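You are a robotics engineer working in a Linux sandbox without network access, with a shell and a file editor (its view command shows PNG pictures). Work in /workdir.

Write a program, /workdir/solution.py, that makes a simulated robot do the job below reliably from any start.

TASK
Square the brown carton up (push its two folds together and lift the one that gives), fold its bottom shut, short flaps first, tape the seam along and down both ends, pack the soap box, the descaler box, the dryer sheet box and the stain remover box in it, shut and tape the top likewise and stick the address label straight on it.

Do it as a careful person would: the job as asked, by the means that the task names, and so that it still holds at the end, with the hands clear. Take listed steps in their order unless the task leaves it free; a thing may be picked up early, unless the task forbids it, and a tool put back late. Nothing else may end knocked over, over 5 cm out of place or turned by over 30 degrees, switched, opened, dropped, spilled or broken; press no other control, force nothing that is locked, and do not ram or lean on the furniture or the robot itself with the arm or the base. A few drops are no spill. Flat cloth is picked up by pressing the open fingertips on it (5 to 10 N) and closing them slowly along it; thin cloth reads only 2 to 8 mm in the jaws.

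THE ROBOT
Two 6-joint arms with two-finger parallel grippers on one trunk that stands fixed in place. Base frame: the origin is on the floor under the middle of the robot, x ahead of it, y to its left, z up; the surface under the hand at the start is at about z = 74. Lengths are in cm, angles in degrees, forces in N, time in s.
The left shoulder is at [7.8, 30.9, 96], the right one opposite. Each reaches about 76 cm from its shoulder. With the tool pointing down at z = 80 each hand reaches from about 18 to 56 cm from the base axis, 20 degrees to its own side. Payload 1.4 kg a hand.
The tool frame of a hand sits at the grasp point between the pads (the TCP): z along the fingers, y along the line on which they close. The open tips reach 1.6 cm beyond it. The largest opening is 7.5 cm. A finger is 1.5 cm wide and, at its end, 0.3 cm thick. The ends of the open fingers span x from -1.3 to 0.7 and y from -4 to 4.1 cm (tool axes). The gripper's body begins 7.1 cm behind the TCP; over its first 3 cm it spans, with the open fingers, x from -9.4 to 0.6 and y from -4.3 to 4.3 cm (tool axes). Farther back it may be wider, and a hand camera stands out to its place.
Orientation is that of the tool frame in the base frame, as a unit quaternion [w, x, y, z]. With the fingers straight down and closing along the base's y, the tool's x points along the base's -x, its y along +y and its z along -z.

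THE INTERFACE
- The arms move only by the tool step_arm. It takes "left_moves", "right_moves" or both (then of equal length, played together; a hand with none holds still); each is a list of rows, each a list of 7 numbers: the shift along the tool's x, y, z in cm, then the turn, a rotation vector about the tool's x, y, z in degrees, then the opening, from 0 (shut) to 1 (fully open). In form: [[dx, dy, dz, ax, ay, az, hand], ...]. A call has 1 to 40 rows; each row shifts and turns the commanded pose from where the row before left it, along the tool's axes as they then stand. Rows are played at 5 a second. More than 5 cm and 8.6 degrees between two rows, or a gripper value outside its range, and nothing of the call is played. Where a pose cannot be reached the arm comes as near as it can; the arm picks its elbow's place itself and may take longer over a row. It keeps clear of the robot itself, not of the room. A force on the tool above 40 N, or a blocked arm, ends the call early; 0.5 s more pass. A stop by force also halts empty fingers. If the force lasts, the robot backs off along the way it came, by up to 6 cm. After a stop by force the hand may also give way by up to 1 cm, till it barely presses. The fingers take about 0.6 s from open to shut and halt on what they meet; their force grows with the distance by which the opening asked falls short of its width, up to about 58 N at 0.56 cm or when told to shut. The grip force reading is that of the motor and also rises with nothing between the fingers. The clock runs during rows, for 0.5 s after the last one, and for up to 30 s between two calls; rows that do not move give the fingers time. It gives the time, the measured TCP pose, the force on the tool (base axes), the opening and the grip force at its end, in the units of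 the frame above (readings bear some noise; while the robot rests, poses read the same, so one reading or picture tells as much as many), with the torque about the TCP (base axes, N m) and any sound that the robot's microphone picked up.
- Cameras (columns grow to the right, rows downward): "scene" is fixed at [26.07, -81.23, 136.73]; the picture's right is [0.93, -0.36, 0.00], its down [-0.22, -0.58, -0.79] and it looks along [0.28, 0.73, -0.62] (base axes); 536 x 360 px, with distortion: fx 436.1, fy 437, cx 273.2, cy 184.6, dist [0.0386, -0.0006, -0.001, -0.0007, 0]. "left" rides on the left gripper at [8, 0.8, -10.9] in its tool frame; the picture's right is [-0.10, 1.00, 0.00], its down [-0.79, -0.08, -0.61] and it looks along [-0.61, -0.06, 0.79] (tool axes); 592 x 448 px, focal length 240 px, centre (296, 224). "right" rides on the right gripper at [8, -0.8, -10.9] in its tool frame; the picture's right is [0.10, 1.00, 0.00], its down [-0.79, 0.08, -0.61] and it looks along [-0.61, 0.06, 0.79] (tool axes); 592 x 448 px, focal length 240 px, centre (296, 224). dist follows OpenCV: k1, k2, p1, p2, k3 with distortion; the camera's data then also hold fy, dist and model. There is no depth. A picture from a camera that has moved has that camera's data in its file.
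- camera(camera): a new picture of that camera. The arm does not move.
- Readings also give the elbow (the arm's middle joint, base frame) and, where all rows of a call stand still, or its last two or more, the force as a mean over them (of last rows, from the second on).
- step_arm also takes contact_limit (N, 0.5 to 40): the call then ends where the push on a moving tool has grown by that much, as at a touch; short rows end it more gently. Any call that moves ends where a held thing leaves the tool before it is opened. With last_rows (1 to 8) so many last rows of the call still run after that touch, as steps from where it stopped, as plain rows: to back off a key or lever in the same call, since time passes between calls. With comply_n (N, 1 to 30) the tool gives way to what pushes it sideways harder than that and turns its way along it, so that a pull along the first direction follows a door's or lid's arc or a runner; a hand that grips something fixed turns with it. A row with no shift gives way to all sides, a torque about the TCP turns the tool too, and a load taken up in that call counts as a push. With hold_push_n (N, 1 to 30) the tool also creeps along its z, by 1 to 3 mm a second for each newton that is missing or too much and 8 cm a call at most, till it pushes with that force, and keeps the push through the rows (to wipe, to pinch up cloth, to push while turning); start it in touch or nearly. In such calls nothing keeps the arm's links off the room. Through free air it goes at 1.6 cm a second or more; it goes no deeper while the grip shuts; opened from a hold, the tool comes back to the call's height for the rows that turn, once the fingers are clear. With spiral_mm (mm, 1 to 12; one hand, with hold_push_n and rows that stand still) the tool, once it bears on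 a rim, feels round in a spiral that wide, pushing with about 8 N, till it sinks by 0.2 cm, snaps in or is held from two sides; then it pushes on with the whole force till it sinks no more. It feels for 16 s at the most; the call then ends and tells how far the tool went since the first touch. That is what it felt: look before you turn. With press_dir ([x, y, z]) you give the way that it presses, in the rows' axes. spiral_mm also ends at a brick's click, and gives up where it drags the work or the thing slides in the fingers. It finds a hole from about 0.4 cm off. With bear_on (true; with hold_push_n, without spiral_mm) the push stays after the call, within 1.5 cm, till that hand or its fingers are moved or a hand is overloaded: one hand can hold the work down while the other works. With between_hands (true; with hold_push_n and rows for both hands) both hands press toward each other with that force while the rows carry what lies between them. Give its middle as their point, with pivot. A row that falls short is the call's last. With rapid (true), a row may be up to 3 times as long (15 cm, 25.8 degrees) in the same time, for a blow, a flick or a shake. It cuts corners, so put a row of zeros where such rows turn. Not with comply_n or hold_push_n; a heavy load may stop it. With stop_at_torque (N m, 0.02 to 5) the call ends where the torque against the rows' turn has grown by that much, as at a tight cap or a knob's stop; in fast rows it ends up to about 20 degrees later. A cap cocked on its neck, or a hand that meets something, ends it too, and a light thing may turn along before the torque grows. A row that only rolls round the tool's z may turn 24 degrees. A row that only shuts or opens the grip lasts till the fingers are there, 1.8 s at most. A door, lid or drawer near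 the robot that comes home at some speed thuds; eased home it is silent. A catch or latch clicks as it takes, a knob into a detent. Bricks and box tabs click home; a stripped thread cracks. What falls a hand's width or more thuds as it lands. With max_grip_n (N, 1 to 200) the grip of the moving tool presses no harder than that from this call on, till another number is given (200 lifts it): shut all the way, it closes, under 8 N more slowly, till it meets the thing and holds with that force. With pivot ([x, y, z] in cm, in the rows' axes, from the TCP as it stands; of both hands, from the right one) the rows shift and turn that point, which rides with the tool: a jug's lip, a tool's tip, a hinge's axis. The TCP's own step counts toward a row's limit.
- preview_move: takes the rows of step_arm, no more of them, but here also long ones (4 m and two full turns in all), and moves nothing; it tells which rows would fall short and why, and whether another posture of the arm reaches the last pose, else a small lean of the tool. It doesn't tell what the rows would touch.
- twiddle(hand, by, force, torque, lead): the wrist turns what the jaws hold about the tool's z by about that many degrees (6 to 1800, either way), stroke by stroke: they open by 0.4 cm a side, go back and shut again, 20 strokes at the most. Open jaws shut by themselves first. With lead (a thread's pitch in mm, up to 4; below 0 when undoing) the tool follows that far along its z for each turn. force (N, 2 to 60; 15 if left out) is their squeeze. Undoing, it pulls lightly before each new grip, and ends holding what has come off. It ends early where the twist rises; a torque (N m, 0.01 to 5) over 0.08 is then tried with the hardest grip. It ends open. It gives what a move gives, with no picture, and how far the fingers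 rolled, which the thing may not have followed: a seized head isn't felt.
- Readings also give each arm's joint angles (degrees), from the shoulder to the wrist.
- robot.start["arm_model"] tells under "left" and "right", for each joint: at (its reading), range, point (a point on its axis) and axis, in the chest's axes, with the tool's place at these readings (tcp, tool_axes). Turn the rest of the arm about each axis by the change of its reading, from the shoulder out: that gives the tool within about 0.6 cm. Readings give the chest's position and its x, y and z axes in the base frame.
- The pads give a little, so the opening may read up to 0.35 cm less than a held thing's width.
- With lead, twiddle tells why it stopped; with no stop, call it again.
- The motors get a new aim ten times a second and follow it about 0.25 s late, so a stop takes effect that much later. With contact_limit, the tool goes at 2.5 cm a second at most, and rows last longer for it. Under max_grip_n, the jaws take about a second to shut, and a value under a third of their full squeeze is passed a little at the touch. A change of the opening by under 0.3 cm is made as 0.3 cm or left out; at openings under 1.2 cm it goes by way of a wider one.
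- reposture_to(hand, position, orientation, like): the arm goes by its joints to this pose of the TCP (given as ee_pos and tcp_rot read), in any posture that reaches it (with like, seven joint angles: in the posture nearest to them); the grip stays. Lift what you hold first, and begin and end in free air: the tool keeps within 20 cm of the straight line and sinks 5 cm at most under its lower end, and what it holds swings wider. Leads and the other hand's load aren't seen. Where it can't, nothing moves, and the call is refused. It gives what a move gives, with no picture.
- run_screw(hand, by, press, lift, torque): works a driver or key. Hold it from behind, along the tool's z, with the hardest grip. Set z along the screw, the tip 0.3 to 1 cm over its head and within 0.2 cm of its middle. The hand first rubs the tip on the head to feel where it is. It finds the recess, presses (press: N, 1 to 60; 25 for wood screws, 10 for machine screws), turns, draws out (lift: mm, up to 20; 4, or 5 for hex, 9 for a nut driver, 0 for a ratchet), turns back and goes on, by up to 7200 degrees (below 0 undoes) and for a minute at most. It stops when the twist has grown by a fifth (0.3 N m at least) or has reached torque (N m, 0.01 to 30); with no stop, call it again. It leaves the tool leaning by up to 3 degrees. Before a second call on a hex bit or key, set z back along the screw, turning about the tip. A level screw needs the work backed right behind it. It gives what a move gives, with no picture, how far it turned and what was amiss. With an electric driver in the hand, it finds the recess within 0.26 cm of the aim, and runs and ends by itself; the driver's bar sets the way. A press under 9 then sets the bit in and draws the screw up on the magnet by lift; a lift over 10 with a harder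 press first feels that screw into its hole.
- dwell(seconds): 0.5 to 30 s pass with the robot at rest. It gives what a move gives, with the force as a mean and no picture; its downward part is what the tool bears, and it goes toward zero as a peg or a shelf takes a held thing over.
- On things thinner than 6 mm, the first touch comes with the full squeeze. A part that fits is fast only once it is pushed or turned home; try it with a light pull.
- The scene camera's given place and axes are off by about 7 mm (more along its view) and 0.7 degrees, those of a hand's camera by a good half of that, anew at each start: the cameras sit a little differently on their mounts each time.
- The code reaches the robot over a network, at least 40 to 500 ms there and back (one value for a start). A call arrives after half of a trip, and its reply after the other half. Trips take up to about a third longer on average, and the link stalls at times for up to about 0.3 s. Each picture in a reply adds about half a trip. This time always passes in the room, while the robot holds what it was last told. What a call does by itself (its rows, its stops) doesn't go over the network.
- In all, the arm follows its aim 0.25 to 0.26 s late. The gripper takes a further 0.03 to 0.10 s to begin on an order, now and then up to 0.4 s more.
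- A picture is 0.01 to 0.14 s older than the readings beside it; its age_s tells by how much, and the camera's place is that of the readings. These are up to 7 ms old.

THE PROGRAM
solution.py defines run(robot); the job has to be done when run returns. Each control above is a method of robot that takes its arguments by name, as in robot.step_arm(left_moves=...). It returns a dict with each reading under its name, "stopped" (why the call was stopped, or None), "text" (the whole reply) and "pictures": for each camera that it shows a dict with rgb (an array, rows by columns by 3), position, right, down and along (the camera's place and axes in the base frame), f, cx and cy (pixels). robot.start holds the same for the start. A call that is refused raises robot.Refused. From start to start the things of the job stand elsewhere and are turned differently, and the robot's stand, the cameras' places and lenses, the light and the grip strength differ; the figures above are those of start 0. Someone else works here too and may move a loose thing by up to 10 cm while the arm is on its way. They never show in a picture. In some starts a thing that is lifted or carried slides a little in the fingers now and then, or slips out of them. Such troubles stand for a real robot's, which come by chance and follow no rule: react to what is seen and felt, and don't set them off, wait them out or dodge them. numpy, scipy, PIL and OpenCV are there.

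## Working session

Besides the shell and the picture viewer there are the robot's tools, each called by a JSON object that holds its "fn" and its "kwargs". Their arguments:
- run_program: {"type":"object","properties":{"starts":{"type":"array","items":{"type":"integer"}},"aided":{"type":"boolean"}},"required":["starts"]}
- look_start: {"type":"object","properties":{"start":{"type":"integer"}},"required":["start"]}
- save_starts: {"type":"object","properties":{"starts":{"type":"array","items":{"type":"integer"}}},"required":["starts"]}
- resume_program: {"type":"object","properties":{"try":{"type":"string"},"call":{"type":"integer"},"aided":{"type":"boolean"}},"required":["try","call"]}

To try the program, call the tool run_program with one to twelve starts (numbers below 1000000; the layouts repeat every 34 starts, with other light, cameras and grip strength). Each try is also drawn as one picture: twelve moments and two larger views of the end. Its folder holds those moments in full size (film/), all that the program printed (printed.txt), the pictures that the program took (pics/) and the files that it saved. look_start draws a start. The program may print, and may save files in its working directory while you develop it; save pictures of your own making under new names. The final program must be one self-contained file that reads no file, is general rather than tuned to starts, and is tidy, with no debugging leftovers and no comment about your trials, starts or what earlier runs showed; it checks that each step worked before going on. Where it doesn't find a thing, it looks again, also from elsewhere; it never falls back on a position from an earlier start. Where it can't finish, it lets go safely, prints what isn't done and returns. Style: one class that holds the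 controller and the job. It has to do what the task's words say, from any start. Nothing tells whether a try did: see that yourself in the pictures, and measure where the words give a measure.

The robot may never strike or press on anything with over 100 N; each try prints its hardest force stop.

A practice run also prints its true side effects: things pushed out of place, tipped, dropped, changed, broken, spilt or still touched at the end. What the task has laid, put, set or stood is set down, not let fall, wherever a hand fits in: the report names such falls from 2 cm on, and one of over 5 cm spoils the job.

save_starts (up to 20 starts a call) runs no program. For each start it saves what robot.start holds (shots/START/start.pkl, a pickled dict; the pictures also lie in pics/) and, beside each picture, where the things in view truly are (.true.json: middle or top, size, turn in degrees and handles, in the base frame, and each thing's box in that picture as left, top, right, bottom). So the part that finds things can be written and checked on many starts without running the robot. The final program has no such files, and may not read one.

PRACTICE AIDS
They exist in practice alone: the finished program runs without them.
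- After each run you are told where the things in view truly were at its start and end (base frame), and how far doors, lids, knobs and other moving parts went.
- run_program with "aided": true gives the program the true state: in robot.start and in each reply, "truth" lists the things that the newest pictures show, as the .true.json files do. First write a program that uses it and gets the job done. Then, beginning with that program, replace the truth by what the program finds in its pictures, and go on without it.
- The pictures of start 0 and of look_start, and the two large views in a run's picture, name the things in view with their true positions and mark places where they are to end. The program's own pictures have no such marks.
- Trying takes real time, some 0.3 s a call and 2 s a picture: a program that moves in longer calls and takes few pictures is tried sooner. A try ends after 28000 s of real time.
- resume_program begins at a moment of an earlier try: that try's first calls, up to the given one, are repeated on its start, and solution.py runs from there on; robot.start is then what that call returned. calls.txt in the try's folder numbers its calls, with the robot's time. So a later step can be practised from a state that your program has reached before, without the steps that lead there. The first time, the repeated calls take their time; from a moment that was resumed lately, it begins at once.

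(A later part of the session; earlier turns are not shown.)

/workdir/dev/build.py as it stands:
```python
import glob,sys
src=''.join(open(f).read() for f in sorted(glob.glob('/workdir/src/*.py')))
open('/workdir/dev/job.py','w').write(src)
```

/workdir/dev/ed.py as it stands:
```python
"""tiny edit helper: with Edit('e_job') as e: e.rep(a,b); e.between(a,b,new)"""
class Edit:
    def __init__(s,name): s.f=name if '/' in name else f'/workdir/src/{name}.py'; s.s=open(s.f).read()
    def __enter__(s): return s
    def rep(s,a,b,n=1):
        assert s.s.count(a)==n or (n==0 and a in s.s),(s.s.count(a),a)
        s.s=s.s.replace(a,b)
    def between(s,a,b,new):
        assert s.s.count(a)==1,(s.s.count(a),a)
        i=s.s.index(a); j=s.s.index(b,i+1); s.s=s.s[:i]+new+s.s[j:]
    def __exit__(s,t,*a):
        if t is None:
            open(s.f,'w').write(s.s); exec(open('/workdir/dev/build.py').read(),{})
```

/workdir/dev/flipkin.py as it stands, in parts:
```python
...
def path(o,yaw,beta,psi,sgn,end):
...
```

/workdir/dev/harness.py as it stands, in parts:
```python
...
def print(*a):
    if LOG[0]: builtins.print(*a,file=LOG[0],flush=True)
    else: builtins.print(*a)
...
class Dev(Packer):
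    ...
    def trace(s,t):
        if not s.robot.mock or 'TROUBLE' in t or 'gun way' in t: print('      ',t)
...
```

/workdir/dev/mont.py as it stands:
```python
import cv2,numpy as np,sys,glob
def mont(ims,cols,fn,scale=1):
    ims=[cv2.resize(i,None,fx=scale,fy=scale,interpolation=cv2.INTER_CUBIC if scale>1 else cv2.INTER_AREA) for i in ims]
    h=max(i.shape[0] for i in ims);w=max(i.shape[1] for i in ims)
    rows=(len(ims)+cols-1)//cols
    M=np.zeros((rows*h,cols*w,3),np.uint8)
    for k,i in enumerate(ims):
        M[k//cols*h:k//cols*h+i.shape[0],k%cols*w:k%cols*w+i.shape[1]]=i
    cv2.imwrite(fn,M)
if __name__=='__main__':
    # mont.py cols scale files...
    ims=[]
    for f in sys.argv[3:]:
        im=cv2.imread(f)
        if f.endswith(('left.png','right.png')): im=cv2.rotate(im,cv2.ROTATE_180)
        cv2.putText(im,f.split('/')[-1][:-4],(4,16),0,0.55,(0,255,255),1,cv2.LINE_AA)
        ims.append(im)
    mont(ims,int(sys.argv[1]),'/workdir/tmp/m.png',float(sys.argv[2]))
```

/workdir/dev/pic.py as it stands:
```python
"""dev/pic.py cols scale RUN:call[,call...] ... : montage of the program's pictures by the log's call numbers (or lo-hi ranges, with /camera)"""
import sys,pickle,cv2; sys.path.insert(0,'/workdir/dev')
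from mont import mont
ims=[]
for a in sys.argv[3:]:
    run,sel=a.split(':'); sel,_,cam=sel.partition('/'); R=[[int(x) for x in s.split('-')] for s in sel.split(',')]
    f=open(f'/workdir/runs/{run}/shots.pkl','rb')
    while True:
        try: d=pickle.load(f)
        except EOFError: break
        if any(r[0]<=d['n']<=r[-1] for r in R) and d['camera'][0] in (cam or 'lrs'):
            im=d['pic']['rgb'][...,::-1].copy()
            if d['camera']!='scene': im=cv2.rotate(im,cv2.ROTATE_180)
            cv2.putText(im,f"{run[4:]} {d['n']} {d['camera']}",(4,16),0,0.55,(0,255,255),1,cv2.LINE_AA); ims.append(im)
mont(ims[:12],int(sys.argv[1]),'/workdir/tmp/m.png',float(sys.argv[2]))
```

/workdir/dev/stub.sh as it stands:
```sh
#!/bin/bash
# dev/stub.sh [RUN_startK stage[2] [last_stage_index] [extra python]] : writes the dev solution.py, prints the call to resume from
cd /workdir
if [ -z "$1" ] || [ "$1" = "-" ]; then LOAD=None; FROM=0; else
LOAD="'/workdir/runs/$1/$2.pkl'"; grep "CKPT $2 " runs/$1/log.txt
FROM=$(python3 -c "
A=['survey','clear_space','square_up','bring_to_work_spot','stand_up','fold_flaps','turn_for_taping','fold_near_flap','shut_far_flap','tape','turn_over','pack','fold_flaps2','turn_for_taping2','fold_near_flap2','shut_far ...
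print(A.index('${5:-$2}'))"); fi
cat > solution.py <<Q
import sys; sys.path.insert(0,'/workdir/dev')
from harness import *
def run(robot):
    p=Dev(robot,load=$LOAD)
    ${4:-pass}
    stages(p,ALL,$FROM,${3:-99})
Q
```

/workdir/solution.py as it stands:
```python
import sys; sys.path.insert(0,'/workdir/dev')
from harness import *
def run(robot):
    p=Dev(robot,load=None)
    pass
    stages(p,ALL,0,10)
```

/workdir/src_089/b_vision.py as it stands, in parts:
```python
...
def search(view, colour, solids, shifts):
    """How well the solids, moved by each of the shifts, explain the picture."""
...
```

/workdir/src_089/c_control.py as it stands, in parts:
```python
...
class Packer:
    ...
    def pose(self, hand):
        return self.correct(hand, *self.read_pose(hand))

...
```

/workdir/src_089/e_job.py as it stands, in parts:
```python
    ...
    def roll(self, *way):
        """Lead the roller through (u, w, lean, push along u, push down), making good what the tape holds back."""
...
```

```bash
cd /workdir; sed -n 221,280p runs/090_start1001/log.txt | cut -c1-230; sed -n 441,483p runs/090_start1001/log.txt | cut -c1-230; grep -h " wall \|^ *wall" runs/08[0-6]*/log.txt | grep -v "#" | awk '{print $2}' | sort -n | tr '\n' ' '
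```

```text
CKPT tape call 172
== tape
       gun way 1:[ 32.1 -52.2 267.1] 0:[ 39.1 -52.2 227.1]
#173 travel:615/grasp_gun:1554/bring_gun:1587/take_gun:1614/tape_ R[ 34.8 -56.7  83.1] e0.2 F2 g7.50 C[ 41.9 -18.1  86.6] y135 uz-0 w-90 sk-0 ft3 
   saw gun moved [-3.  -1.  -5.3] err [-2.1 -1.3 -0.2] q0.56
       gun way 2:[ 36.  -56.8 261.8] 0:[ 39.5 -53.3 221.8]
#176 travel:615/grasp_gun:1554/bring_gun:1587/take_gun:1614/tape_ R[ 33.5 -56.4  84.7] e0.2 F2 g7.50 C[ 41.9 -18.1  86.6] y135 uz-0 w-90 sk-0 ft3 
   saw gun moved [ 0.1  0.  -0.3] err [-2.  -1.3 -0.4] q0.76
#179 reach:518/grasp_gun:1561/bring_gun:1587/take_gun:1614/tape_s R[ 34.4 -56.3  79.9] e0.2 F1 g7.50 C[ 41.9 -18.1  86.6] y135 uz-0 w-90 sk-0 ft3 
#180 reach:518/grasp_gun:1561/bring_gun:1587/take_gun:1614/tape_s R[ 35.2 -56.4  75. ] e0.3 F1 g7.50 C[ 41.9 -18.1  86.6] y135 uz-0 w-90 sk-0 ft3 
#181 grip:528/grasp_gun:1562/bring_gun:1587/take_gun:1614/tape_se R[ 35.1 -56.3  75. ] e0.2 F2 g2.19 C[ 41.9 -18.1  86.6] y135 uz-0 w-90 sk-0 ft3 
#182 bring_gun:1594/take_gun:1614/tape_seam:1682/tape:1663 R[ 35.2 -44.8  75.1] e1.3 F4 g2.19 C[ 41.9 -18.1  86.6] y135 uz-0 w-90 sk-0 ft3 
#183 lay_gun_down:1578/bring_gun:1600/take_gun:1614/tape_seam:168 R[ 35.1 -44.9  75. ] e0.1 F3 g2.19 C[ 41.9 -18.1  86.6] y135 uz-0 w-90 sk-0 ft3 
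#184 grip:528/release_gun:1574/lay_gun_down:1579/bring_gun:1600/t R[ 35.3 -45.   74.8] e0.2 F1 g7.50 C[ 41.9 -18.1  86.6] y135 uz-0 w-90 sk-0 ft3 
#185 release_gun:1575/lay_gun_down:1579/bring_gun:1600/take_gun:1 R[ 35.1 -44.9  81.4] e0.5 F2 g7.50 C[ 41.9 -18.1  86.6] y135 uz-0 w-90 sk-0 ft3 
       gun way 0:[ 39.6 -53.2 221.6]
#186 travel:615/grasp_gun:1554/bring_gun:1587/take_gun:1614/tape_ R[ 34.9 -45.7  84.1] e0.4 F4 g7.50 C[ 41.9 -18.1  86.6] y135 uz-0 w-90 sk-0 ft3 
   saw gun moved [0.7 0.6 1.1] err [-1.6 -1.  -0.1] q0.82
#189 reach:518/grasp_gun:1561/bring_gun:1587/take_gun:1614/tape_s R[ 35.7 -46.6  79.7] e0.3 F1 g7.50 C[ 41.9 -18.1  86.6] y135 uz0 w-90 sk-0 ft3 
#190 reach:518/grasp_gun:1561/bring_gun:1587/take_gun:1614/tape_s R[ 35.5 -48.3  75.1] e0.4 F1 g7.50 C[ 41.9 -18.1  86.6] y135 uz0 w-90 sk-0 ft3 
#191 grip:528/grasp_gun:1562/bring_gun:1587/take_gun:1614/tape_se R[ 35.2 -48.2  74.9] e0.0 F2 g2.19 C[ 41.9 -18.1  86.6] y135 uz0 w-90 sk-0 ft3 
#192 bring_gun:1594/take_gun:1614/tape_seam:1682/tape:1663 R[ 43.6 -46.5  77.4] e1.8 F4 g2.19 C[ 41.9 -18.1  86.6] y135 uz0 w-90 sk-0 ft3 
#193 take_gun:1618/tape_seam:1682/tape:1663 R[ 43.3 -46.4  79.4] e2.3 F6 g2.19 C[ 41.9 -18.1  86.6] y135 uz0 w-90 sk-0 ft3 
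#194 travel:615/take_gun:1619/tape_seam:1682/tape:1663 R[ 51.4 -27.5 112.1] e4.2 F6 g2.19 C[ 41.9 -18.1  86.6] y135 uz0 w-90 sk-0 ft3 
   saw carton: moved [-1.1  0.5  0. ] err [-0.8 -0.9 -0.2] yaw -1.8 skew 0.4 flaps [92.6 93.6] q0.88
#197 roll:1636/tape_seam:1686/tape:1663 R[ 49.7 -25.5 112.5] e4.3 F5 g2.19 C[ 41.8 -18.1  86.6] y134 uz0 w-90 sk-1 ft3 
       roller error [ 0.2  0.2 -0. ]
       roller seen 0.5 on 0.90 beside -0.48
   roller true v 0.5 seen v 0.4
#200 roll:1636/tape_seam:1691/tape:1663 R[ 53.8 -29.6 107. ] e3.6 F4 g2.19 C[ 41.8 -18.2  86.6] y135 uz0 w-90 sk-0 ft3 
       roller error [-0.3 -0.1  0. ]
#201 roll:1636/tape_seam:1693/tape:1663 R[ 53.2 -28.7 105.1] e3.4 F6 g2.19 C[ 41.8 -18.2  86.6] y135 uz0 w-90 sk-0 ft3 
       roller error [ 0.3 -0.1  0.1]
#202 roll:1636/tape_seam:1693/tape:1663 R[ 51.8 -27.1 104.9] e4.4 F7 g2.19 C[ 41.9 -18.2  86.6] y135 uz0 w-90 sk-0  
       roller error [-1.7 -0.1  0.2]
#203 roll:1636/tape_seam:1693/tape:1663 R[ 51.3 -26.2 106.7] e4.2 F9 g2.19 C[ 41.8 -18.2  86.6] y135 uz0 w-90 sk-0 ft3 {'heard': 'rip'}
       roller error [-1.7  0.1  0.3]
       wall 1.7
#204 roll:1636/tape_seam:1699/tape:1663 R[ 49.6 -24.4 108.3] e3.9 F8 g2.19 C[ 41.8 -18.2  86.6] y135 uz0 w-90 sk-0 ft3 {'heard': 'rip'}
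       roller error [-1.7  0.2  0.2]
#205 roll:1636/tape_seam:1699/tape:1663 R[ 48.9 -24.1 109. ] e3.9 F4 g2.19 C[ 41.8 -18.2  86.6] y135 uz0 w-90 sk-0 ft3 
       roller error [-1.2 -0.1  0. ]
#206 roll:1636/tape_seam:1699/tape:1663 R[ 48.  -22.9 112.2] e4.5 F4 g2.19 C[ 41.8 -18.2  86.6] y135 uz0 w-90 sk-0 ft3 
       roller error [ 0.1  0.2 -0.5]
#207 roll:1636/tape_seam:1699/tape:1663 R[ 46.2 -21.1 112. ] e4.3 F3 g2.19 C[ 41.8 -18.2  86.6] y135 uz0 w-90 sk-0 ft3 
       roller error [ 0.2 -0.  -0.3]
#208 roll:1636/tape_seam:1699/tape:1663 R[ 45.9 -23.2 106.6] e2.6 F5 g2.19 C[ 41.8 -18.2  86.6] y134 uz0 w-90 sk-0 ft3 {'heard': 'rip, snap'}
       roller error [ 1.1 -4.2  3.7]
       TROUBLE the roller slipped off the carton
#209 free_hands:2102/tape:1666 R[ 46.8 -25.4 112.3] e3.5 F6 g2.19 C[ 41.8 -18.2  86.6] y135 uz0 w-90 sk-0 ft3 
#210 travel:615/put_gun_down:1625/free_hands:2103/tape:1666 R[ 43.8 -46.3  79.4] e1.9 F5 g2.19 C[ 41.8 -18.2  86.6] y135 uz0 w-90 sk-0 ft3 
#211 lay_gun_down:1578/put_gun_down:1626/free_hands:2103/tape:166 R[ 44.  -46.3  74.9] e0.6 F1 g2.19 C[ 41.8 -18.2  86.6] y135 uz0 w-90 sk-0 ft3 
#212 grip:528/release_gun:1574/lay_gun_down:1579/put_gun_down:162 R[ 44.1 -46.4  74.8] e0.6 F1 g7.50 C[ 41.8 -18.2  86.6] y135 uz0 w-90 sk-0 ft3 
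#213 release_gun:1575/lay_gun_down:1579/put_gun_down:1626/free_ha R[ 44.2 -46.3  81.3] e0.6 F2 g7.50 C[ 41.8 -18.2  86.6] y135 uz0 w-90 sk-0 ft3 
#214 free_hands:2105/tape:1666 L[ 37.3 -15.4  92.7] e0.6 F2 g3.33 C[ 41.8 -18.2  86.6] y134 uz0 w-90 sk-0 ft3 
#215 free_hands:2106/tape:1666 L[ 35.5 -13.2 100.9] e0.7 F2 g3.33 C[ 41.9 -18.2  86.6] y135 uz-0 w-90 sk-0  
#216 travel:615/find_gun:747/tape:1668 R[ 36.1 -50.6 101.5] e0.5 F4 g7.50 C[ 41.9 -18.2  86.6] y135 uz0 w-90 sk-0  
#219 travel:615/go_and_look:690/see_tape:888/tape:1669 R[ 33.9 -33.7 100.9] e0.5 F2 g7.50 C[ 41.9 -18.2  86.6] y135 uz0 w-90 sk-0  
#220 travel:615/go_and_look:690/see_tape:889/tape:1669 L[ 34.2  -1.4 104. ] e0.3 F3 g7.50 C[ 41.9 -18.2  86.6] y135 uz-0 w-90 sk-0  
   saw carton: moved [-0.2 -0.1  0. ] err [-1.  -0.9 -0.2] yaw -2.0 skew -1.2 flaps [90.4 91.7] q0.85
       roller seen 0.0 on 1.00 beside 0.53
   roller true v 3.8 seen v 3.8
#366 roll:1636/tape_seam:1691/tape:1663 R[ 56.3 -32.4 110.1] e3.9 F5 g2.19 C[ 43.5 -17.7  86.6] y126 uz0 w-90 sk-0  
       roller error [ 2.2  2.1 -3.1]
#367 roll:1636/tape_seam:1691/tape:1663 R[ 54.5 -32.  107.8] e4.0 F3 g2.19 C[ 43.5 -17.7  86.6] y126 uz0 w-90 sk-0  
       roller error [ 0.8  0.8 -0.7]
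#368 roll:1636/tape_seam:1691/tape:1663 R[ 53.8 -31.8 107.3] e3.9 F4 g2.19 C[ 43.5 -17.7  86.6] y126 uz0 w-90 sk-0  
       roller error [ 0.3  0.2 -0.3]
#369 roll:1636/tape_seam:1693/tape:1663 R[ 52.5 -30.3 105.3] e3.7 F4 g2.19 C[ 43.5 -17.7  86.6] y126 uz0 w-90 sk-0  
       roller error [-0.   0.  -0.1]
#370 roll:1636/tape_seam:1693/tape:1663 R[ 51.3 -28.8 105.2] e5.7 F8 g2.19 C[ 43.5 -17.7  86.6] y126 uz0 w-90 sk-0  {'heard': 'rip'}
       roller error [-1.9 -0.3 -0.2]
#371 roll:1636/tape_seam:1693/tape:1663 R[ 51.  -27.8 106.4] e5.5 F9 g2.19 C[ 43.5 -17.7  86.6] y126 uz0 w-90 sk-0  
       roller error [-1.9  0.1  0.6]
       wall 1.9
#372 roll:1636/tape_seam:1699/tape:1663 R[ 49.8 -25.5 108.5] e5.0 F8 g2.19 C[ 43.5 -17.7  86.6] y126 uz0 w-90 sk-0  {'heard': 'rip'}
       roller error [-2.   0.5  0.1]
#373 roll:1636/tape_seam:1699/tape:1663 R[ 49.  -25.3 109.1] e4.1 F4 g2.19 C[ 43.5 -17.7  86.6] y126 uz0 w-90 sk-0  {'heard': 'rip'}
       roller error [-1.2 -0.2 -0.1]
#374 roll:1636/tape_seam:1699/tape:1663 R[ 47.3 -23.9 108.4] e8.2 F3 g2.19 C[ 42.8 -17.1  86.6] y124 uz0 w-90 sk-1  {'stopped': 'stopped in row 7 (right hand): the arm was blocked; the commanded pose is now the measured one', 'sto
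#375 reposture left moved 0.7 dt 0.9 
#376 reposture right moved 2.0 dt 0.9 
#377 renew_aims:490/roll:1636/tape_seam:1699/tape:1663 L[ 37.3 -13.7  92.3] e10.5 F17 g3.39 C[ 42.7 -17.   86.6] y124 uz0 w-90 sk-1  
       roller error [-2.3 -4.7  5.1]
#378 roll:1636/tape_seam:1699/tape:1663 R[ 51.3 -23.5 114.9] e4.5 F3 g2.19 C[ 42.7 -17.   86.6] y124 uz0 w-90 sk-1  
       roller error [ 1.3  2.9 -3.2]
#379 roll:1636/tape_seam:1699/tape:1663 R[ 48.  -23.7 108.8] e8.3 F4 g2.19 C[ 42.8 -17.2  86.6] y124 uz0 w-90 sk-1  {'stopped': 'stopped in row 5 (right hand): the arm was blocked; the commanded pose is now the measured one', 'sto
#380 reposture left moved 0.7 dt 0.9 
#381 reposture right moved 2.1 dt 0.9 
#382 renew_aims:490/roll:1636/tape_seam:1699/tape:1663 L[ 37.3 -13.8  92.3] e10.6 F16 g3.39 C[ 42.8 -17.1  86.6] y123 uz0 w-90 sk-1  
       roller error [-2.3 -4.   4.8]
#383 roll:1636/tape_seam:1699/tape:1663 R[ 49.8 -21.6 114.7] e4.7 F4 g2.19 C[ 42.8 -17.1  86.6] y123 uz0 w-90 sk-1  
       roller error [ 1.4  2.6 -3. ]
#384 roll:1636/tape_seam:1699/tape:1663 R[ 48.  -21.7 112.6] e4.6 F4 g2.19 C[ 42.8 -17.1  86.6] y123 uz0 w-90 sk-1  
       roller error [ 0.5  1.  -0.9]
#385 roll:1636/tape_seam:1699/tape:1663 R[ 46.2 -21.9 108.9] e7.6 F3 g2.19 C[ 41.6 -15.8  86.6] y123 uz0 w-90 sk-1  {'stopped': 'stopped in row 3 (right hand): the arm was blocked; the commanded pose is now the measured one', 'hea
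#386 reposture left moved 0.7 dt 0.8 
#387 reposture right moved 2.1 dt 0.9 
#388 renew_aims:490/roll:1636/tape_seam:1699/tape:1663 L[ 37.4 -13.9  92.3] e10.6 F16 g3.39 C[ 41.6 -15.8  86.6] y123 uz0 w-90 sk-1  
       roller error [-1.6 -4.5  4.5]
#389 roll:1636/tape_seam:1699/tape:1663 R[ 47.7 -22.6 103.3] e2.3 F4 g2.19 C[ 41.6 -15.8  86.6] y123 uz0 w-90 sk-1  
       roller error [-1.  -4.   6.9]
       TROUBLE the roller slipped off the carton
-0.1 0.1 0.2 0.3 0.4 0.5 0.5 0.5 0.5 0.5 0.6 0.6 0.6 0.7 0.7 
```

```bash
cd /workdir; cat > tmp/ws.py <<'E'
import re,glob
for f in sorted(glob.glob('runs/08[2-6]*/log.txt')):
    L=open(f).read().split('\n'); i=0
    for i,l in enumerate(L):
        if re.match(r'\s+wall ',l):
            errs=[]
            for m in L[i+1:i+90]:
                if 'tape [whole' in m or 'TROUBLE' in m: break
                g=re.search(r'roller error \[(.*)\]',m)
                if g: errs.append([float(x) for x in g.group(1).split()])
            pre=[m for m in L[i-3:i] if 'roller error' in m][-1].split('error')[1]
            print(f[5:-8],l.strip(),'|u:',' '.join(f'{e[0]:.1f}' for e in errs)); print('      z:',' '.join(f'{e[2]:.1f}' for e in errs))
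E
python tmp/ws.py; sed -n 60,239p src/c_control.py
```

```text
083_start18 wall 0.1 |u: -0.2 0.2 0.1 0.1 -0.5 1.0 0.3 -0.1 -0.1 -0.3 -0.3 -0.4 0.1 0.4 -0.7 -1.6 -1.9 -1.5 -0.5 -0.1 1.3 1.3 1.2 1.2 1.1 0.8 -0.0 -0.0 -0.1 -0.0
      z: 0.1 -0.4 0.1 -0.1 -0.4 -0.3 -0.3 -0.3 -0.5 -0.3 -0.4 -0.5 -0.4 -0.4 -0.5 0.1 0.4 0.2 -0.2 -0.2 -0.6 -0.3 -0.1 -0.0 -0.0 -0.1 -0.0 0.1 0.1 -0.0
086_start21 wall 0.5 |u: -0.5 -0.1 -0.1 0.2 -0.3 1.1 0.4 0.1 -0.2 -0.4 -0.6 -0.5 0.3 0.3 -0.4 -0.7 -0.8 0.3 -0.2 1.1 1.1 1.0 1.0 0.9 0.7 0.2 -0.0 -0.2 -0.1
      z: -0.1 -0.3 0.2 -0.5 -0.2 -0.1 -0.1 -0.1 -0.3 -0.2 -0.1 -0.0 -0.0 -0.1 -0.2 -0.2 -0.2 0.0 -0.1 -0.4 -0.2 -0.1 -0.0 0.0 -0.1 0.1 0.2 0.2 -0.2
086_start21 wall 0.6 |u: -0.7 -0.3 -0.0 -0.1 -0.4 0.7 0.4 0.1 -0.3 -0.5 -0.5 -0.3 -0.1 0.6 0.4 -0.0 -0.8 -0.9 -0.6 0.4 -0.3 -0.0 -0.1 -0.1 -0.1 -0.4 0.1 -0.2 -0.3 -0.1
      z: 0.1 -0.2 -0.4 0.0 0.0 0.0 0.0 0.0 -0.1 0.0 0.1 0.2 0.2 0.3 0.3 0.2 0.0 0.0 -0.0 0.0 -0.0 -0.1 -0.1 -0.1 -0.1 0.0 0.1 -0.0 0.2 -0.2
086_start25 wall 0.4 |u: -0.5 -0.0 -0.0 0.3 -0.5 -0.4 0.8 0.2 -0.0 -0.3 -0.4 -0.6 -0.6 0.4 0.4 0.2 -0.7 -0.7 -0.6 0.2 -0.1 1.5 1.4 1.4 1.4 1.3 1.3 0.6 0.1 -0.2 -0.2 0.0
      z: 0.0 -0.1 0.3 -0.4 -0.0 0.0 0.1 0.0 0.0 -0.1 0.0 0.0 0.0 0.0 0.0 0.1 -0.1 -0.1 -0.1 -0.1 -0.1 -0.4 -0.1 0.1 -0.5 -0.1 0.1 -0.1 -0.0 -0.1 0.2 -0.1
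086_start25 wall 0.5 |u: -0.6 -0.2 -0.0 0.1 -0.6 0.4 -0.1 -0.2 -0.3 -0.3 -0.1 0.2 0.3 -0.5 -0.5 -0.5 0.1 -0.2 -0.3 -0.3 -0.1 -0.1 -0.4 0.1 -0.2 -0.2 -0.3
      z: 0.0 -0.3 -0.2 -0.1 0.3 0.3 0.3 0.2 0.3 0.3 0.4 0.5 0.5 0.4 0.4 0.3 -0.1 -0.0 -0.2 -0.2 0.1 -0.2 0.1 -0.0 -0.2 0.3 -0.4
086_start27 wall 0.6 |u: -0.7 -0.3 -0.0 0.2 -0.1 1.3 0.5 0.3 -0.3 -0.7 -0.8 -0.7 -0.4 0.4 0.4 -0.7 -0.5 -0.5 -0.1 -0.3 0.8 0.7 0.7 0.6 0.6 0.2 -0.0 -0.1 -0.1 -0.1
      z: 0.0 -0.0 -0.1 -0.3 -0.4 -0.3 -0.3 -0.3 -0.4 -0.3 -0.3 -0.2 -0.2 -0.1 -0.1 -0.3 -0.3 -0.3 0.2 -0.2 -0.4 -0.3 -0.1 0.1 0.1 0.0 0.0 0.1 -0.1 -0.0
086_start27 wall 0.5 |u: -0.6 -0.2 0.0 0.2 -0.5 -0.3 0.7 0.5 0.1 -0.3 -0.4 -0.8 -0.5 -0.2 0.7 0.3 -0.0 -0.8 -0.9 -0.4 0.3 -0.3 0.3 0.3 0.2 0.2 -0.1 -0.1 -0.1 -0.2 0.0
      z: 0.2 -0.2 -0.2 -0.4 0.1 0.1 0.2 0.2 0.2 0.0 0.2 0.2 0.3 0.3 0.4 0.4 0.4 0.2 0.2 0.2 -0.1 -0.1 -0.2 -0.2 0.0 -0.1 0.1 0.0 -0.2 0.2 -0.5
086_start3 wall 0.5 |u: -0.5 -0.1 -0.1 0.2 -0.4 1.0 0.3 -0.0 -0.2 -0.7 -0.5 -0.7 0.2 0.1 -0.1 -0.4 -0.4 -0.2 -0.1 1.1 1.5 1.5 1.4 1.3 1.3 0.8 0.1 -0.1 -0.3 0.1
      z: -0.1 -0.3 -0.1 -0.1 -0.1 -0.0 -0.0 -0.0 -0.2 -0.0 -0.0 0.0 0.0 -0.0 -0.2 0.0 -0.1 0.0 -0.1 -0.4 -0.2 0.1 -0.4 -0.1 0.0 -0.2 0.2 0.2 0.2 -0.0
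086_start3 wall 0.6 |u: -0.7 -0.3 -0.2 -0.0 -0.2 1.0 0.4 0.3 -0.4 -0.4 -0.8 -0.7 -0.4 0.5 0.3 -0.3 -0.7 -0.5 -0.2 -0.3 0.1 0.1 0.1 0.0 -0.0 -0.2 0.0 -0.1 -0.4 -0.1
      z: 0.2 -0.2 -0.2 -0.1 -0.1 -0.1 -0.0 -0.1 -0.2 -0.1 -0.0 0.1 0.1 0.2 0.2 -0.0 0.1 0.1 0.1 0.0 -0.2 -0.0 -0.1 -0.2 -0.0 0.1 0.1 0.1 0.3 -0.5
086_start3 wall 0.7 |u: -0.7 -0.2 -0.0 -0.1 -0.2 1.0 0.4 0.0 -0.1 -0.4 -1.0 -0.5 0.3 0.2 0.2 -0.4 -0.6 -0.5 0.2 -0.5 0.5 0.5 0.4 0.4 0.4 0.2 -0.0 -0.1 -0.1 -0.3
      z: 0.2 -0.3 -0.3 0.2 -0.0 -0.0 -0.0 -0.0 -0.2 -0.1 -0.0 0.1 0.2 0.2 0.2 -0.0 -0.0 -0.1 0.0 -0.1 -0.2 -0.1 -0.2 -0.0 -0.0 0.1 0.2 0.1 -0.0 -0.3
086_start34 wall 0.2 |u: -0.2 0.3 0.3 0.1 -0.9 -0.7 0.7 0.0 0.0 -0.3 -0.5 -0.4 0.2 0.3 -0.8 -1.0 -0.7 1.0 0.4 -0.1 1.3 1.3 1.3 1.2 1.2 0.8 0.2 -0.1 -0.2 0.0
      z: 0.0 -0.5 -0.0 -0.3 0.2 0.2 0.3 0.2 0.1 0.2 0.3 0.2 0.2 0.1 0.3 0.6 0.4 0.2 -0.1 -0.3 -0.5 -0.1 -0.2 -0.0 0.1 -0.2 0.2 -0.1 0.2 0.0
086_start34 wall -0.1 |u: 0.2 0.2 0.7 0.1 -0.1 0.1 0.1 -1.0 -0.9 0.1 0.1 0.0 -0.3 -0.3 -0.2 0.4 0.0 -0.8 -0.6 -0.4 0.7 0.4 -0.2 5.4 6.2 6.8 7.3 7.1 7.1 7.5 7.4 7.4 7.9 7.9 7.8 4.9 5.4 5.8 6.9 3.6 -3.5 -0.9 -0.6
      z: -0.1 -1.1 -0.0 0.6 0.6 -0.2 -0.3 0.6 0.7 0.7 0.6 0.5 0.6 0.7 0.6 0.6 0.6 0.7 0.6 0.7 -0.0 -0.0 -0.2 -2.2 -2.0 -2.0 -3.2 -3.2 -3.2 -4.3 -4.3 -4.3 -5.4 -5.4 -5.4 -5.4 -4.7 -4.6 -4.7 -4.8 1.8 1.7 0.5
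086_start34 wall 0.3 |u: -0.2 0.3 0.0 0.1 -0.6 -0.6 0.5 0.5 -0.1 -0.6 -0.5 -0.4 0.5 0.3 -0.7 -0.8 -0.8 0.5 0.1 -0.1 1.0 1.0 1.0 0.9 0.9 0.6 0.2 -0.2 -0.1 -0.2
      z: 0.1 -0.5 0.2 -0.1 0.4 0.4 0.4 0.4 0.2 0.4 0.4 0.4 0.4 0.4 0.2 0.4 0.4 0.3 0.0 -0.1 -0.6 -0.1 -0.2 -0.1 0.0 -0.1 0.1 0.1 0.2 -0.3
086_start6 wall 0.5 |u: -0.5 -0.1 -0.2 0.2 -0.6 -0.5 0.3 -0.0 -0.2 -0.3 -0.2 0.2 0.4 0.2 -0.7 -0.7 -0.5 0.4 0.0 0.9 0.9 0.9 0.9 0.8 0.5 0.1 -0.4 -0.1 0.1
      z: -0.2 -0.4 0.4 -0.4 0.5 0.5 0.5 0.5 0.3 0.5 0.4 0.4 0.4 0.4 0.2 0.2 0.2 -0.1 -0.2 -0.4 -0.3 -0.1 -0.2 -0.2 -0.1 -0.2 -0.2 0.4 0.1
086_start6 wall 0.7 |u: -0.7 -0.3 -0.1 0.2 -0.4 -0.4 0.5 0.0 -0.1 -0.2 0.0 0.4 0.3 0.0 -0.5 -0.7 -0.2 0.2 -0.3 0.2 0.2 0.2 0.2 -0.1 -0.0 0.0 -0.2 -0.1
      z: -0.1 -0.3 0.1 -0.5 0.4 0.4 0.4 0.3 0.2 0.4 0.3 0.4 0.4 0.4 0.2 0.2 0.2 -0.2 -0.0 -0.2 -0.3 -0.1 -0.1 -0.1 -0.0 -0.2 0.2 -0.2
    def gap(self, hand):
        return self.reading[hand + '_finger_gap']

    def force(self, hand):
        return vec(*self.reading[hand + '_force'])

    def play(self, paths, **options):
        """Play lists of (tcp, axes, opening), one entry a row. False if the robot was stopped."""
        first = 0
        while first < len(next(iter(paths.values()))):
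            poses = {hand: list(accumulate(path[first:first + 40], one_row, initial=self.command[hand])) for hand, path in paths.items()}
            rows = {hand + '_moves': [np.r_[a[1].T @ (b[0] - a[0]), turn_between(a[1], b[1]), np.clip(b[2], 0, 1)].tolist()
                                      for a, b in zip(way, way[1:])] for hand, way in poses.items()}
            try:
                before, self.reading = self.reading, self.robot.step_arm(**rows, **options)
            except self.robot.Refused as refusal:
                raise RuntimeError(f'a move was refused: {refusal}')
            self.heard += self.reading.get('heard') or ''
            ended = re.search(r'(?:stopped in|as far as the arm can:) row (\d+)', self.reading['text'])
            played = int(ended[1]) if ended else 40
            first += played
            for hand, way in poses.items():
                self.command[hand] = way[min(played, len(way) - 1)]
            if stop := self.reading['stopped']:
                self.renew_aims({hand: self.reading if hand in paths else before for hand in OTHER}, [hand for hand in OTHER if hand not in paths])
                for hand in OTHER:
                    if len(self.load[hand]) and f'({hand} hand): the held thing left' in stop:
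                        self.load[hand] = EMPTY
                        raise Lost(f'the {hand} hand lost what it held')
                return False
        return True

    def renew_aims(self, readings, still):
        """A stop has set both aims to where the hands stood. Fix them there; a hand that held still then bears on as before."""
        aims = {hand: self.aim(hand) for hand in still}
        for hand, reading in readings.items():
            self.command[hand] = (*self.read_pose(hand, reading), self.command[hand][2])
            with suppress(self.robot.Refused):
                self.reading = self.robot.reposture_to(hand=hand, position=reading[hand + '_ee_pos'], orientation=reading[hand + '_tcp_rot'],
                                                       like=reading[hand + '_joint angles'])
        for hand, aim in aims.items():
            if norm(aim[0] - self.aim(hand)[0]) > 1.2:
                self.move(**{hand: aim}, step=1)

    def move(self, left=None, right=None, step=3, turn=7, wait=0, point=TIP, **options):
        """Straight moves through waypoints (place of the point, axes, opening); None keeps a part."""
        ways = {hand: way if isinstance(way, list) else [way]
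                for hand, way in ((LEFT, left), (RIGHT, right)) if way is not None}
        paths, wanted = {hand: [] for hand in ways}, {hand: self.aim(hand, point) for hand in ways}
        for index in range(max(map(len, ways.values()))):
            legs = {}
            for hand, way in ways.items():
                p, axes, opening = wanted[hand] = [old if new is None else new for new, old in
                                                   zip((*way[min(index, len(way) - 1)], None, None), wanted[hand])]
                p0, r0, g0 = (paths[hand] or [self.command[hand]])[-1]
                p1, r1 = self.correct(hand, p - axes @ point, axes, -1)
                legs[hand] = p0 + r0 @ point, p1 + r1 @ point - p0 - r0 @ point, r0, turn_between(r0, r1), g0, opening - g0
            count = max(max(norm(shift) / step, norm(rotvec) / turn, (norm(shift) + np.radians(norm(rotvec)) * norm(point)) / 4.9, 1)
                        for _, shift, _, rotvec, _, _ in legs.values())
            for hand, (p, shift, axes, rotvec, opening, widening) in legs.items():
                for t in np.linspace(0, 1, int(np.ceil(count - 1e-6)) + 1)[1:]:
                    turned = axes @ spin(rotvec * t)
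                    paths[hand].append((*within_reach(hand, p + shift * t - turned @ point, turned), opening + widening * t))
        return self.play({hand: path + path[-1:] * wait for hand, path in paths.items()}, **options)

    def reach(self, hand, *way, step=1.5, free=1, within=np.inf):
        """Go through the waypoints, making good at each what the friction of the joints leaves. False if held back."""
        lag = ZERO
        for p, *rest in way:
            for attempt in range(3):
                self.move(**{hand: (p + lag, *rest)}, step=step, turn=4.5 * step, wait=1)
                error = (p - self.tip(hand)) * free
                if norm(error) < 0.5:
                    break
                lag = np.clip(lag + 0.8 * error, -3, 3)
            if norm(error) > within:
                return False
        return True

    def grip(self, hand, opening, **options):
        return self.move(**{hand: (None, None, opening)}, wait=2, **options)

    def feel_table(self, hand):
        """Learn the hand's height from a fingertip that is pressed on the table."""
        tcp, axes = self.read_pose(hand)
        corner = min((vec(x, side * (self.gap(hand) / 2 + 0.3), TIP[2]) for x in (-1, 0.6) for side in (-1, 1)), key=lambda c: axes[2] @ c)
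        links = np.zeros((1, 30))
        links[0, OFFSETS[hand]] = jacobian(hand, inverse(hand, tcp, axes)[0], corner)[5]
        height = self.tip(hand, corner)[2]
        self.trace(f'table {hand} {height - TABLE:.2f} lag {height - self.aim(hand, corner)[0][2]:.2f}')
        if height - self.aim(hand, corner)[0][2] > 0.6 and abs(height - TABLE) < 1.2:
            self.learn(links, vec(0.12), vec(TABLE - tcp[2] - axes[2] @ corner))

    def balls(self, hand, joints, opening):
        """Centres and radii of balls that cover the arm, the hand and its load."""
        fingers = FINGER_BALLS + vec(0, 3.75 * opening, 0, 0)
        tool = np.vstack([fingers, fingers * vec(1, -1, 1, 1), HAND_BALLS, self.load[hand]])
        tcp, axes, links = forward(hand, joints)
        centres = tcp[..., None, :] + tool[:, :3] @ np.swapaxes(axes, -1, -2)
        return np.concatenate([centres, links], -2), np.r_[tool[:, 3], LINK_RADII]

    def posture(self, hand, p, axes, point=TIP):
        """The joint angles that bring the point to p, and how far the motors then are from their limits."""
        q, margin = inverse(hand, p - axes @ point, axes)
        read = q - self.errors.mean[OFFSETS[hand]]
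        return q, margin + min((read - LOWEST).min(), (HIGHEST - read).min()) - min((q - LOWEST).min(), (HIGHEST - q).min())

    def joints(self, hand):
        return inverse(hand, *self.command[hand][:2])[0] + self.errors.mean[OFFSETS[hand]]

    def clearance(self, hand, joints, opening, ignore=()):
        """Distance of the arm in these postures from everything known."""
        centres, radii = self.balls(hand, joints, opening)
        room = np.full(centres.shape[:-1], 20.0)
        if 'arm' not in ignore:
            other, other_radii = self.balls(OTHER[hand], self.joints(OTHER[hand]), self.command[OTHER[hand]][2])
            flat = centres.reshape(-1, 3)
            squares = (flat**2).sum(1)[:, None] + (other**2).sum(1) - 2 * flat @ other.T
            room = (np.sqrt(np.maximum(squares, 0)) - other_radii).min(1).reshape(room.shape) - 1.5
        if 'table' not in ignore:
            room = np.minimum(room, centres[..., 2] - TABLE)
        room = np.minimum(room, box_distance(centres, *TRUNK, *[box for name, box in self.obstacles.items() if name not in ignore]))
        return (room - radii).min(-1)

    def route(self, hand, goal, opening):
        """Joint corners of a short way to the goal posture that keeps clear of things, or None."""
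        start = self.joints(hand)
        weight = vec(1, 1, 1, 0.5, 0.4, 0.25)
        allowed = min(1.5, self.clearance(hand, np.array([start, goal]), opening).min() - 0.4)

        def rate(vias):
            ends = np.broadcast_to([start, goal], (len(vias), 2, 6))
            corners = np.concatenate([ends[:, :1], vias, ends[:, 1:]], 1)
            legs = np.diff(corners, axis=1)
            lengths = norm(legs * weight)
            samples = corners[:, :-1, None] + legs[:, :, None] * np.linspace(0, 1, 13)[1:, None]
            room = self.clearance(hand, samples.reshape(-1, 6), opening).reshape(samples.shape[:3])
            nearness = (np.maximum(3.5 - room, 0).mean(2) * lengths).sum(1)
            cost, worst = lengths.sum(1) + 3 * nearness, room.min((1, 2))
            if len(self.load[hand]):  # what is held is carried low
                tcp, axes, _ = forward(hand, samples[:, :, 1::2].reshape(len(vias), -1, 6))
                middle = tcp + axes @ self.load[hand][:, :3].mean(0)
                cost += ((middle[:, 1:, 2] - TABLE) * (norm(np.diff(middle, axis=1)) + np.repeat(lengths, 6, 1)[:, 1:] / 20)).sum(1) / 4
            return cost + 300 * np.maximum(allowed - worst, 0), worst

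        best = start + (goal - start) * vec(0.25, 0.5, 0.75)[:, None]
        (cost,), (worst,) = rate(best[None])
        for attempt in range(24):
            if (worst > 3 and not len(self.load[hand])) or (attempt >= 8 and worst >= allowed):
                break
            spread = (20, 14, 10, 7, 5, 12, 4, 3)[attempt % 8] / weight
            noise = self.random.normal(size=(50, 3, 6)) * 0.5 + self.random.normal(size=(50, 1, 6)) * 0.7
            vias = np.clip(best + noise * spread * self.random.random((50, 3, 1)), LOWEST + 7, HIGHEST - 7)
            costs, worsts = rate(vias)
            i = costs.argmin()
            if costs[i] < cost:
                best, cost, worst = vias[i], costs[i], worsts[i]
        return np.vstack([start, best, goal]) if worst >= allowed else None

    def travel(self, hand, p, axes, opening=None, point=TIP, speed=1.0):
        """Go through free air to a pose, round whatever is in the way."""
        opening = self.command[hand][2] if opening is None else opening
        goal, margin = self.posture(hand, p, axes, point)
        for attempt in range(3):
            corners = self.route(hand, goal, max(opening, self.command[hand][2])) if margin > -3 else None
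            if corners is None:
                raise RuntimeError(f'the {hand} arm has no clear way to {np.round(p)}')
            if self.follow(hand, corners, opening, speed / (1 + attempt)):
                return
            self.move(**{hand: (self.tip(hand) + 5 * Z, None)}, step=1.5)
        raise RuntimeError(f'the {hand} arm was stopped on its way')

    def follow(self, hand, corners, opening, speed):
        fine = np.vstack([corners[0]] + [np.linspace(a, b, 40)[1:] for a, b in zip(corners, corners[1:])])
        tcp, r, _ = forward(hand, fine)
        turned = np.degrees(Rotation.from_matrix(np.swapaxes(r[:-1], 1, 2) @ r[1:]).magnitude())
        rows = np.r_[0, np.cumsum(np.maximum(norm(np.diff(tcp, axis=0)) / 4.2, turned / 7.8) / speed + 1e-6)]
        picks = np.linspace(0, rows[-1], int(rows[-1]) + 2)[1:]
        tcp, r, _ = forward(hand, np.column_stack([np.interp(picks, rows, joint) for joint in fine.T]))
        return self.move(**{hand: [(*pose, opening) for pose in zip(tcp, r)]}, step=4.9, turn=8.5, point=ZERO)
```

```bash
cd /workdir; cat > tmp/e1.py <<'E'
import sys; sys.path.insert(0,'/workdir/dev')
from ed import Edit
with Edit('e_job') as e:
    e.rep("""            self.roll((-wall - 1, -4.7, 4, 0, 0), (-wall, -4.7, 4, force, 0), (-wall, -3, 7, force, 0))
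            if 'rip' in self.heard:
""","""            self.roll((-wall - 1, -4.7, 4, 0, 0))
            self.feel_wall(-wall, -4.7, 4, force, 0)
            self.roll((-wall, -3, 7, force, 0))
            if 'rip' in self.heard:
""")
    e.rep("""    def hold_long_flaps(self):
""","""    def feel_wall(self, u, *press):
        \"\"\"Press the roller on the right wall, and learn from where it stops how it sits below the hand.\"\"\"
        for attempt in range(3):
            self.roll((u, *press))
            late = (self.tip(RIGHT, self.roller) - self.at(u + WALL_GIVE, 0, 0)) @ self.axes[:, 0]
            self.trace(f'late {late:.1f}')
            self.roller = self.roller - np.clip(late, -1.5, 1.5) * self.axes[:, 0] @ self.pose(RIGHT)[1]
            if abs(late) < 0.5:
                return

    def hold_long_flaps(self):
""")
with Edit('b_things') as e:
    e.rep("GUN_WEIGHT, GUN_HEIGHT, TAPE_WIDTH = 4.5, 2.9, 4.8\n","GUN_WEIGHT, GUN_HEIGHT, TAPE_WIDTH = 4.5, 2.9, 4.8\nWALL_GIVE = 0.4  # how far wall and pads give under the roller\n")
E
python tmp/e1.py; dev/stub.sh 090_start1001 tape; sed -n 500,587p runs/090_start1001/log.txt | cut -c1-170 | grep -v "^#" 
```

```text
CKPT tape call 172
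       carry [ 0.5  0.2 -0.8] [-0.7 -0.2  0.1]
       carry [ 0.8  0.1 -0.8] [-0.8 -0.1  0.1]
       carry [ 0.6  0.  -0.1] [-0.9 -0.1  0.3]
       carry [ 0.6  0.1 -0.1] [-0.9  0.  -0.2]
       carry [ 0.6  0.1 -0.1] [-0.9  0.1  0.1]
       carry [ 1.   0.1 -0.8] [-0.6  0.1 -0.1]
       carry [-3.9  0.  -3.5] [ 4.   0.1 -3.6]
   saw carton: moved [ 0.3 -0.2  0. ] err [-1.3 -1.2 -0.2] yaw -2.6 skew -1.1 flaps [90.3 90.8] q0.89
       gun way 4:[ 39.6 -53.2 221.6] 0:[ 39.6 -53.2 221.6]
   saw gun moved [-0.2 -0.2 -1.2] err [-1.9 -1.5 -1.8] q0.77
       gun way 4:[ 39.6 -53.2 221.6] 0:[ 39.6 -53.2 221.6]
   saw gun moved [ 0.1  1.9 -8.5] err [-1.8 -1.7  9.7] q0.72
       gun way 4:[ 39.6 -53.2 221.6] 0:[ 39.6 -53.2 221.6]
   saw gun moved [ 0.   0.1 -6.1] err [-1.8 -1.5  3.6] q0.76
       gun way 4:[ 39.6 -53.2 221.6] 0:[ 39.6 -53.2 221.6]
   saw gun moved [ 1.8  1.2 -2.6] err [-1.7 -1.6 11. ] q0.68
       gun way 4:[ 39.6 -53.2 221.6] 0:[ 39.6 -53.2 221.6]
   saw gun moved [ 1.4  1.3 -8.2] err [-1.7 -1.5  4.8] q0.68
       gun way 4:[ 39.6 -53.2 221.6] 0:[ 39.6 -53.2 221.6]
   saw gun moved [ 0.2  2.7 -4.6] err [-1.8 -1.4  8.2] q0.70
       gun way 4:[ 39.6 -53.2 221.6] 0:[ 39.6 -53.2 221.6]
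   saw gun moved [-0.   0.1 -4.9] err [-1.8 -1.3  3.3] q0.69
       gun way 4:[ 39.6 -53.2 221.6] 0:[ 39.6 -53.2 221.6]
   saw gun moved [ 0.2  3.  -3.5] err [-1.8 -1.4 14.8] q0.59
       TROUBLE the tape gun is out of reach
```

```bash
cd /workdir; sed -n 484,587p runs/090_start1001/log.txt | cut -c1-210 | sed -e 's/bring_gun.*\( R\[\)/\1/' | sed -n '1,12p;32,72p'; python dev/pic.py 3 0.8 090_start1001:420-470/right
```

```text
#390 free_hands:2102/tape:1666 R[ 48.  -25.  109.4] e3.1 F6 g2.19 C[ 41.6 -15.8  86.6] y123 uz0 w-90 sk-1  
#391 travel:615/put_gun_down:1625/free_hands:2103/tape:1666 R[ 44.4 -43.2  80. ] e1.9 F4 g2.19 C[ 41.6 -15.8  86.6] y123 uz0 w-90 sk-1  
#392 lay_gun_down:1578/put_gun_down:1626/free_hands:2103/tape:166 R[ 44.5 -43.2  75.3] e0.4 F1 g2.19 C[ 41.6 -15.8  86.6] y123 uz0 w-90 sk-1  
#393 grip:528/release_gun:1574/lay_gun_down:1579/put_gun_down:162 R[ 44.5 -43.3  74.9] e0.2 F1 g7.47 C[ 41.6 -15.8  86.6] y123 uz0 w-90 sk-1  
#394 release_gun:1575/lay_gun_down:1579/put_gun_down:1626/free_ha R[ 44.5 -43.3  81.4] e0.5 F2 g7.47 C[ 41.6 -15.8  86.6] y123 uz0 w-90 sk-1  
#395 free_hands:2105/tape:1666 L[ 37.4 -14.3  92.8] e0.6 F2 g3.39 C[ 41.6 -15.8  86.6] y123 uz0 w-90 sk-1  
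#396 free_hands:2106/tape:1666 L[ 36.  -11.9 101.1] e0.6 F3 g3.39 C[ 41.6 -15.8  86.6] y123 uz-0 w-90 sk-1  
#397 travel:615/find_gun:747/tape:1668 R[ 36.  -50.6 102. ] e0.0 F3 g7.47 C[ 41.6 -15.8  86.6] y123 uz0 w-90 sk-1  
#400 travel:615/go_and_look:690/see_tape:888/tape:1669 R[ 32.9 -31.5 101. ] e0.1 F2 g7.47 C[ 41.6 -15.8  86.6] y123 uz0 w-90 sk-1  
#401 travel:615/go_and_look:690/see_tape:889/tape:1669 L[ 35.5  -1.  104.1] e0.1 F3 g7.47 C[ 41.6 -15.8  86.6] y123 uz0 w-90 sk-1  
   saw carton: moved [-2.2  1.7  0. ] err [-1.2 -1.2 -0.2] yaw -2.0 skew -0.9 flaps [89.8 88.7] q0.87
       tape [0.1 0. ] bare [0.9 1. ]
#418 travel:615/go_and_look:690/look_at_carton:826/see_carton:832 L[ 34.3  -0.4 100.7] e0.3 F1 g7.50 C[ 43.6 -20.   86.6] y131 uz-0 w-90 sk-0  
#419 travel:615/go_and_look:690/look_at_carton:826/see_carton:832 R[ 33.7 -34.5 101. ] e0.2 F2 g7.50 C[ 43.6 -20.   86.6] y131 uz0 w-90 sk-0  
   saw carton: moved [ 0.3 -0.2  0. ] err [-1.3 -1.2 -0.2] yaw -2.6 skew -1.1 flaps [90.3 90.8] q0.89
       gun way 4:[ 39.6 -53.2 221.6] 0:[ 39.6 -53.2 221.6]
#423 travel:615/grasp_gun:1554/ R[ 41.9 -46.7  82.2] e0.4 F1 g7.50 C[ 43.6 -20.   86.6] y131 uz-0 w-90 sk-0  
   saw gun moved [-0.2 -0.2 -1.2] err [-1.9 -1.5 -1.8] q0.77
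#426 reach:518/grasp_gun:1561/ R[ 45.1 -45.1  79.5] e1.5 F2 g7.50 C[ 43.6 -20.   86.6] y131 uz-0 w-90 sk-0  
#427 reach:518/grasp_gun:1561/ R[ 45.3 -45.2  79. ] e2.5 F3 g7.50 C[ 43.6 -20.   86.6] y131 uz-0 w-90 sk-0  
#428 reach:518/grasp_gun:1561/ R[ 45.1 -45.2  78.8] e3.3 F4 g7.50 C[ 43.6 -20.   86.6] y131 uz-0 w-90 sk-0  
#429 reach:518/grasp_gun:1561/ R[ 47.5 -43.2  75.8] e4.5 F4 g7.50 C[ 43.6 -20.   86.6] y131 uz-0 w-90 sk-0  
#430 reach:518/grasp_gun:1561/ R[ 47.6 -42.8  75.5] e5.3 F8 g7.50 C[ 43.6 -20.   86.6] y131 uz-0 w-90 sk-0  
#431 reach:518/grasp_gun:1561/ R[ 47.7 -42.7  75.4] e5.8 F15 g7.50 C[ 43.6 -20.   86.6] y131 uz-0 w-90 sk-0  
#432 grip:528/grasp_gun:1562/ R[ 48.4 -42.2  76.3] e6.6 F15 g3.63 C[ 43.6 -20.   86.6] y131 uz-0 w-90 sk-0  
#433 grip:528/release_gun:1574/grasp_gun:1568/ R[ 48.  -41.8  75.8] e5.9 F9 g7.50 C[ 43.6 -20.   86.6] y131 uz-0 w-90 sk-0  
#434 release_gun:1575/grasp_gun:1568/ R[ 47.9 -41.5  82.6] e0.4 F1 g7.50 C[ 43.6 -20.   86.6] y131 uz-0 w-90 sk-0  
       gun way 4:[ 39.6 -53.2 221.6] 0:[ 39.6 -53.2 221.6]
#435 travel:615/grasp_gun:1554/ R[ 41.7 -47.1  82.3] e0.3 F1 g7.50 C[ 43.6 -20.   86.6] y131 uz-0 w-90 sk-0  
   saw gun moved [ 0.1  1.9 -8.5] err [-1.8 -1.7  9.7] q0.72
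       gun way 4:[ 39.6 -53.2 221.6] 0:[ 39.6 -53.2 221.6]
#438 travel:615/grasp_gun:1554/ R[ 42.6 -45.5  82.4] e0.6 F4 g7.50 C[ 43.6 -20.   86.6] y131 uz-0 w-90 sk-0  
   saw gun moved [ 0.   0.1 -6.1] err [-1.8 -1.5  3.6] q0.76
#441 reach:518/grasp_gun:1561/ R[ 46.5 -44.   79.3] e1.2 F2 g7.50 C[ 43.6 -20.   86.6] y131 uz-0 w-90 sk-0  
#442 reach:518/grasp_gun:1561/ R[ 46.6 -44.2  79.1] e2.1 F5 g7.50 C[ 43.6 -20.   86.6] y131 uz-0 w-90 sk-0  
#443 reach:518/grasp_gun:1561/ R[ 46.5 -44.   79. ] e2.9 F6 g7.50 C[ 43.6 -20.   86.6] y131 uz-0 w-90 sk-0  
#444 reach:518/grasp_gun:1561/ R[ 50.8 -42.9  76.8] e5.5 F5 g7.50 C[ 43.6 -20.   86.6] y131 uz-0 w-90 sk-0  
#445 reach:518/grasp_gun:1561/ R[ 50.9 -43.   76.6] e7.2 F7 g7.50 C[ 43.6 -20.   86.6] y131 uz-0 w-90 sk-0  
#446 reach:518/grasp_gun:1561/ R[ 50.9 -42.7  76.4] e7.3 F8 g7.50 C[ 43.6 -20.   86.6] y131 uz-0 w-90 sk-0  
#447 grip:528/grasp_gun:1562/ R[ 51.4 -42.3  77.1] e7.9 F10 g3.15 C[ 43.6 -20.   86.6] y131 uz-0 w-90 sk-0  
#448 grip:528/release_gun:1574/grasp_gun:1568/ R[ 50.8 -41.4  76.6] e7.0 F10 g7.50 C[ 43.6 -20.   86.6] y131 uz-0 w-90 sk-0  
#449 release_gun:1575/grasp_gun:1568/ R[ 50.7 -41.3  83.4] e0.3 F1 g7.47 C[ 43.6 -20.   86.6] y131 uz-0 w-90 sk-0  
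       gun way 4:[ 39.6 -53.2 221.6] 0:[ 39.6 -53.2 221.6]
#450 travel:615/grasp_gun:1554/ R[ 42.8 -45.   81.9] e0.3 F1 g7.47 C[ 43.6 -20.   86.6] y131 uz-0 w-90 sk-0  
   saw gun moved [ 1.8  1.2 -2.6] err [-1.7 -1.6 11. ] q0.68
#453 reach:518/grasp_gun:1561/ R[ 48.7 -42.9  79.6] e1.5 F1 g7.47 C[ 43.6 -20.   86.6] y131 uz-0 w-90 sk-0  
#454 reach:518/grasp_gun:1561/ R[ 48.9 -43.   79.3] e2.5 F3 g7.47 C[ 43.6 -20.   86.6] y131 uz-0 w-90 sk-0  
#455 reach:518/grasp_gun:1561/ R[ 48.9 -43.1  79.1] e3.4 F3 g7.47 C[ 43.6 -20.   86.6] y131 uz-0 w-90 sk-0  
#456 reach:518/grasp_gun:1561/ R[ 52.4 -41.9  76.7] e5.5 F7 g7.47 C[ 43.6 -20.   86.6] y131 uz-0 w-90 sk-0  
#457 reach:518/grasp_gun:1561/ R[ 52.5 -41.9  76.6] e6.7 F9 g7.50 C[ 43.6 -20.   86.6] y131 uz-0 w-90 sk-0  
#458 reach:518/grasp_gun:1561/ R[ 52.6 -41.9  76.5] e7.0 F9 g7.50 C[ 43.6 -20.   86.6] y131 uz-0 w-90 sk-0  
#459 grip:528/grasp_gun:1562/ R[ 53.  -41.4  77.1] e7.5 F12 g2.73 C[ 43.6 -20.   86.6] y131 uz-0 w-90 sk-0  
#460 grip:528/release_gun:1574/grasp_gun:1568/ R[ 52.5 -40.3  76.8] e6.6 F11 g7.50 C[ 43.6 -20.   86.6] y131 uz-0 w-90 sk-0  
```

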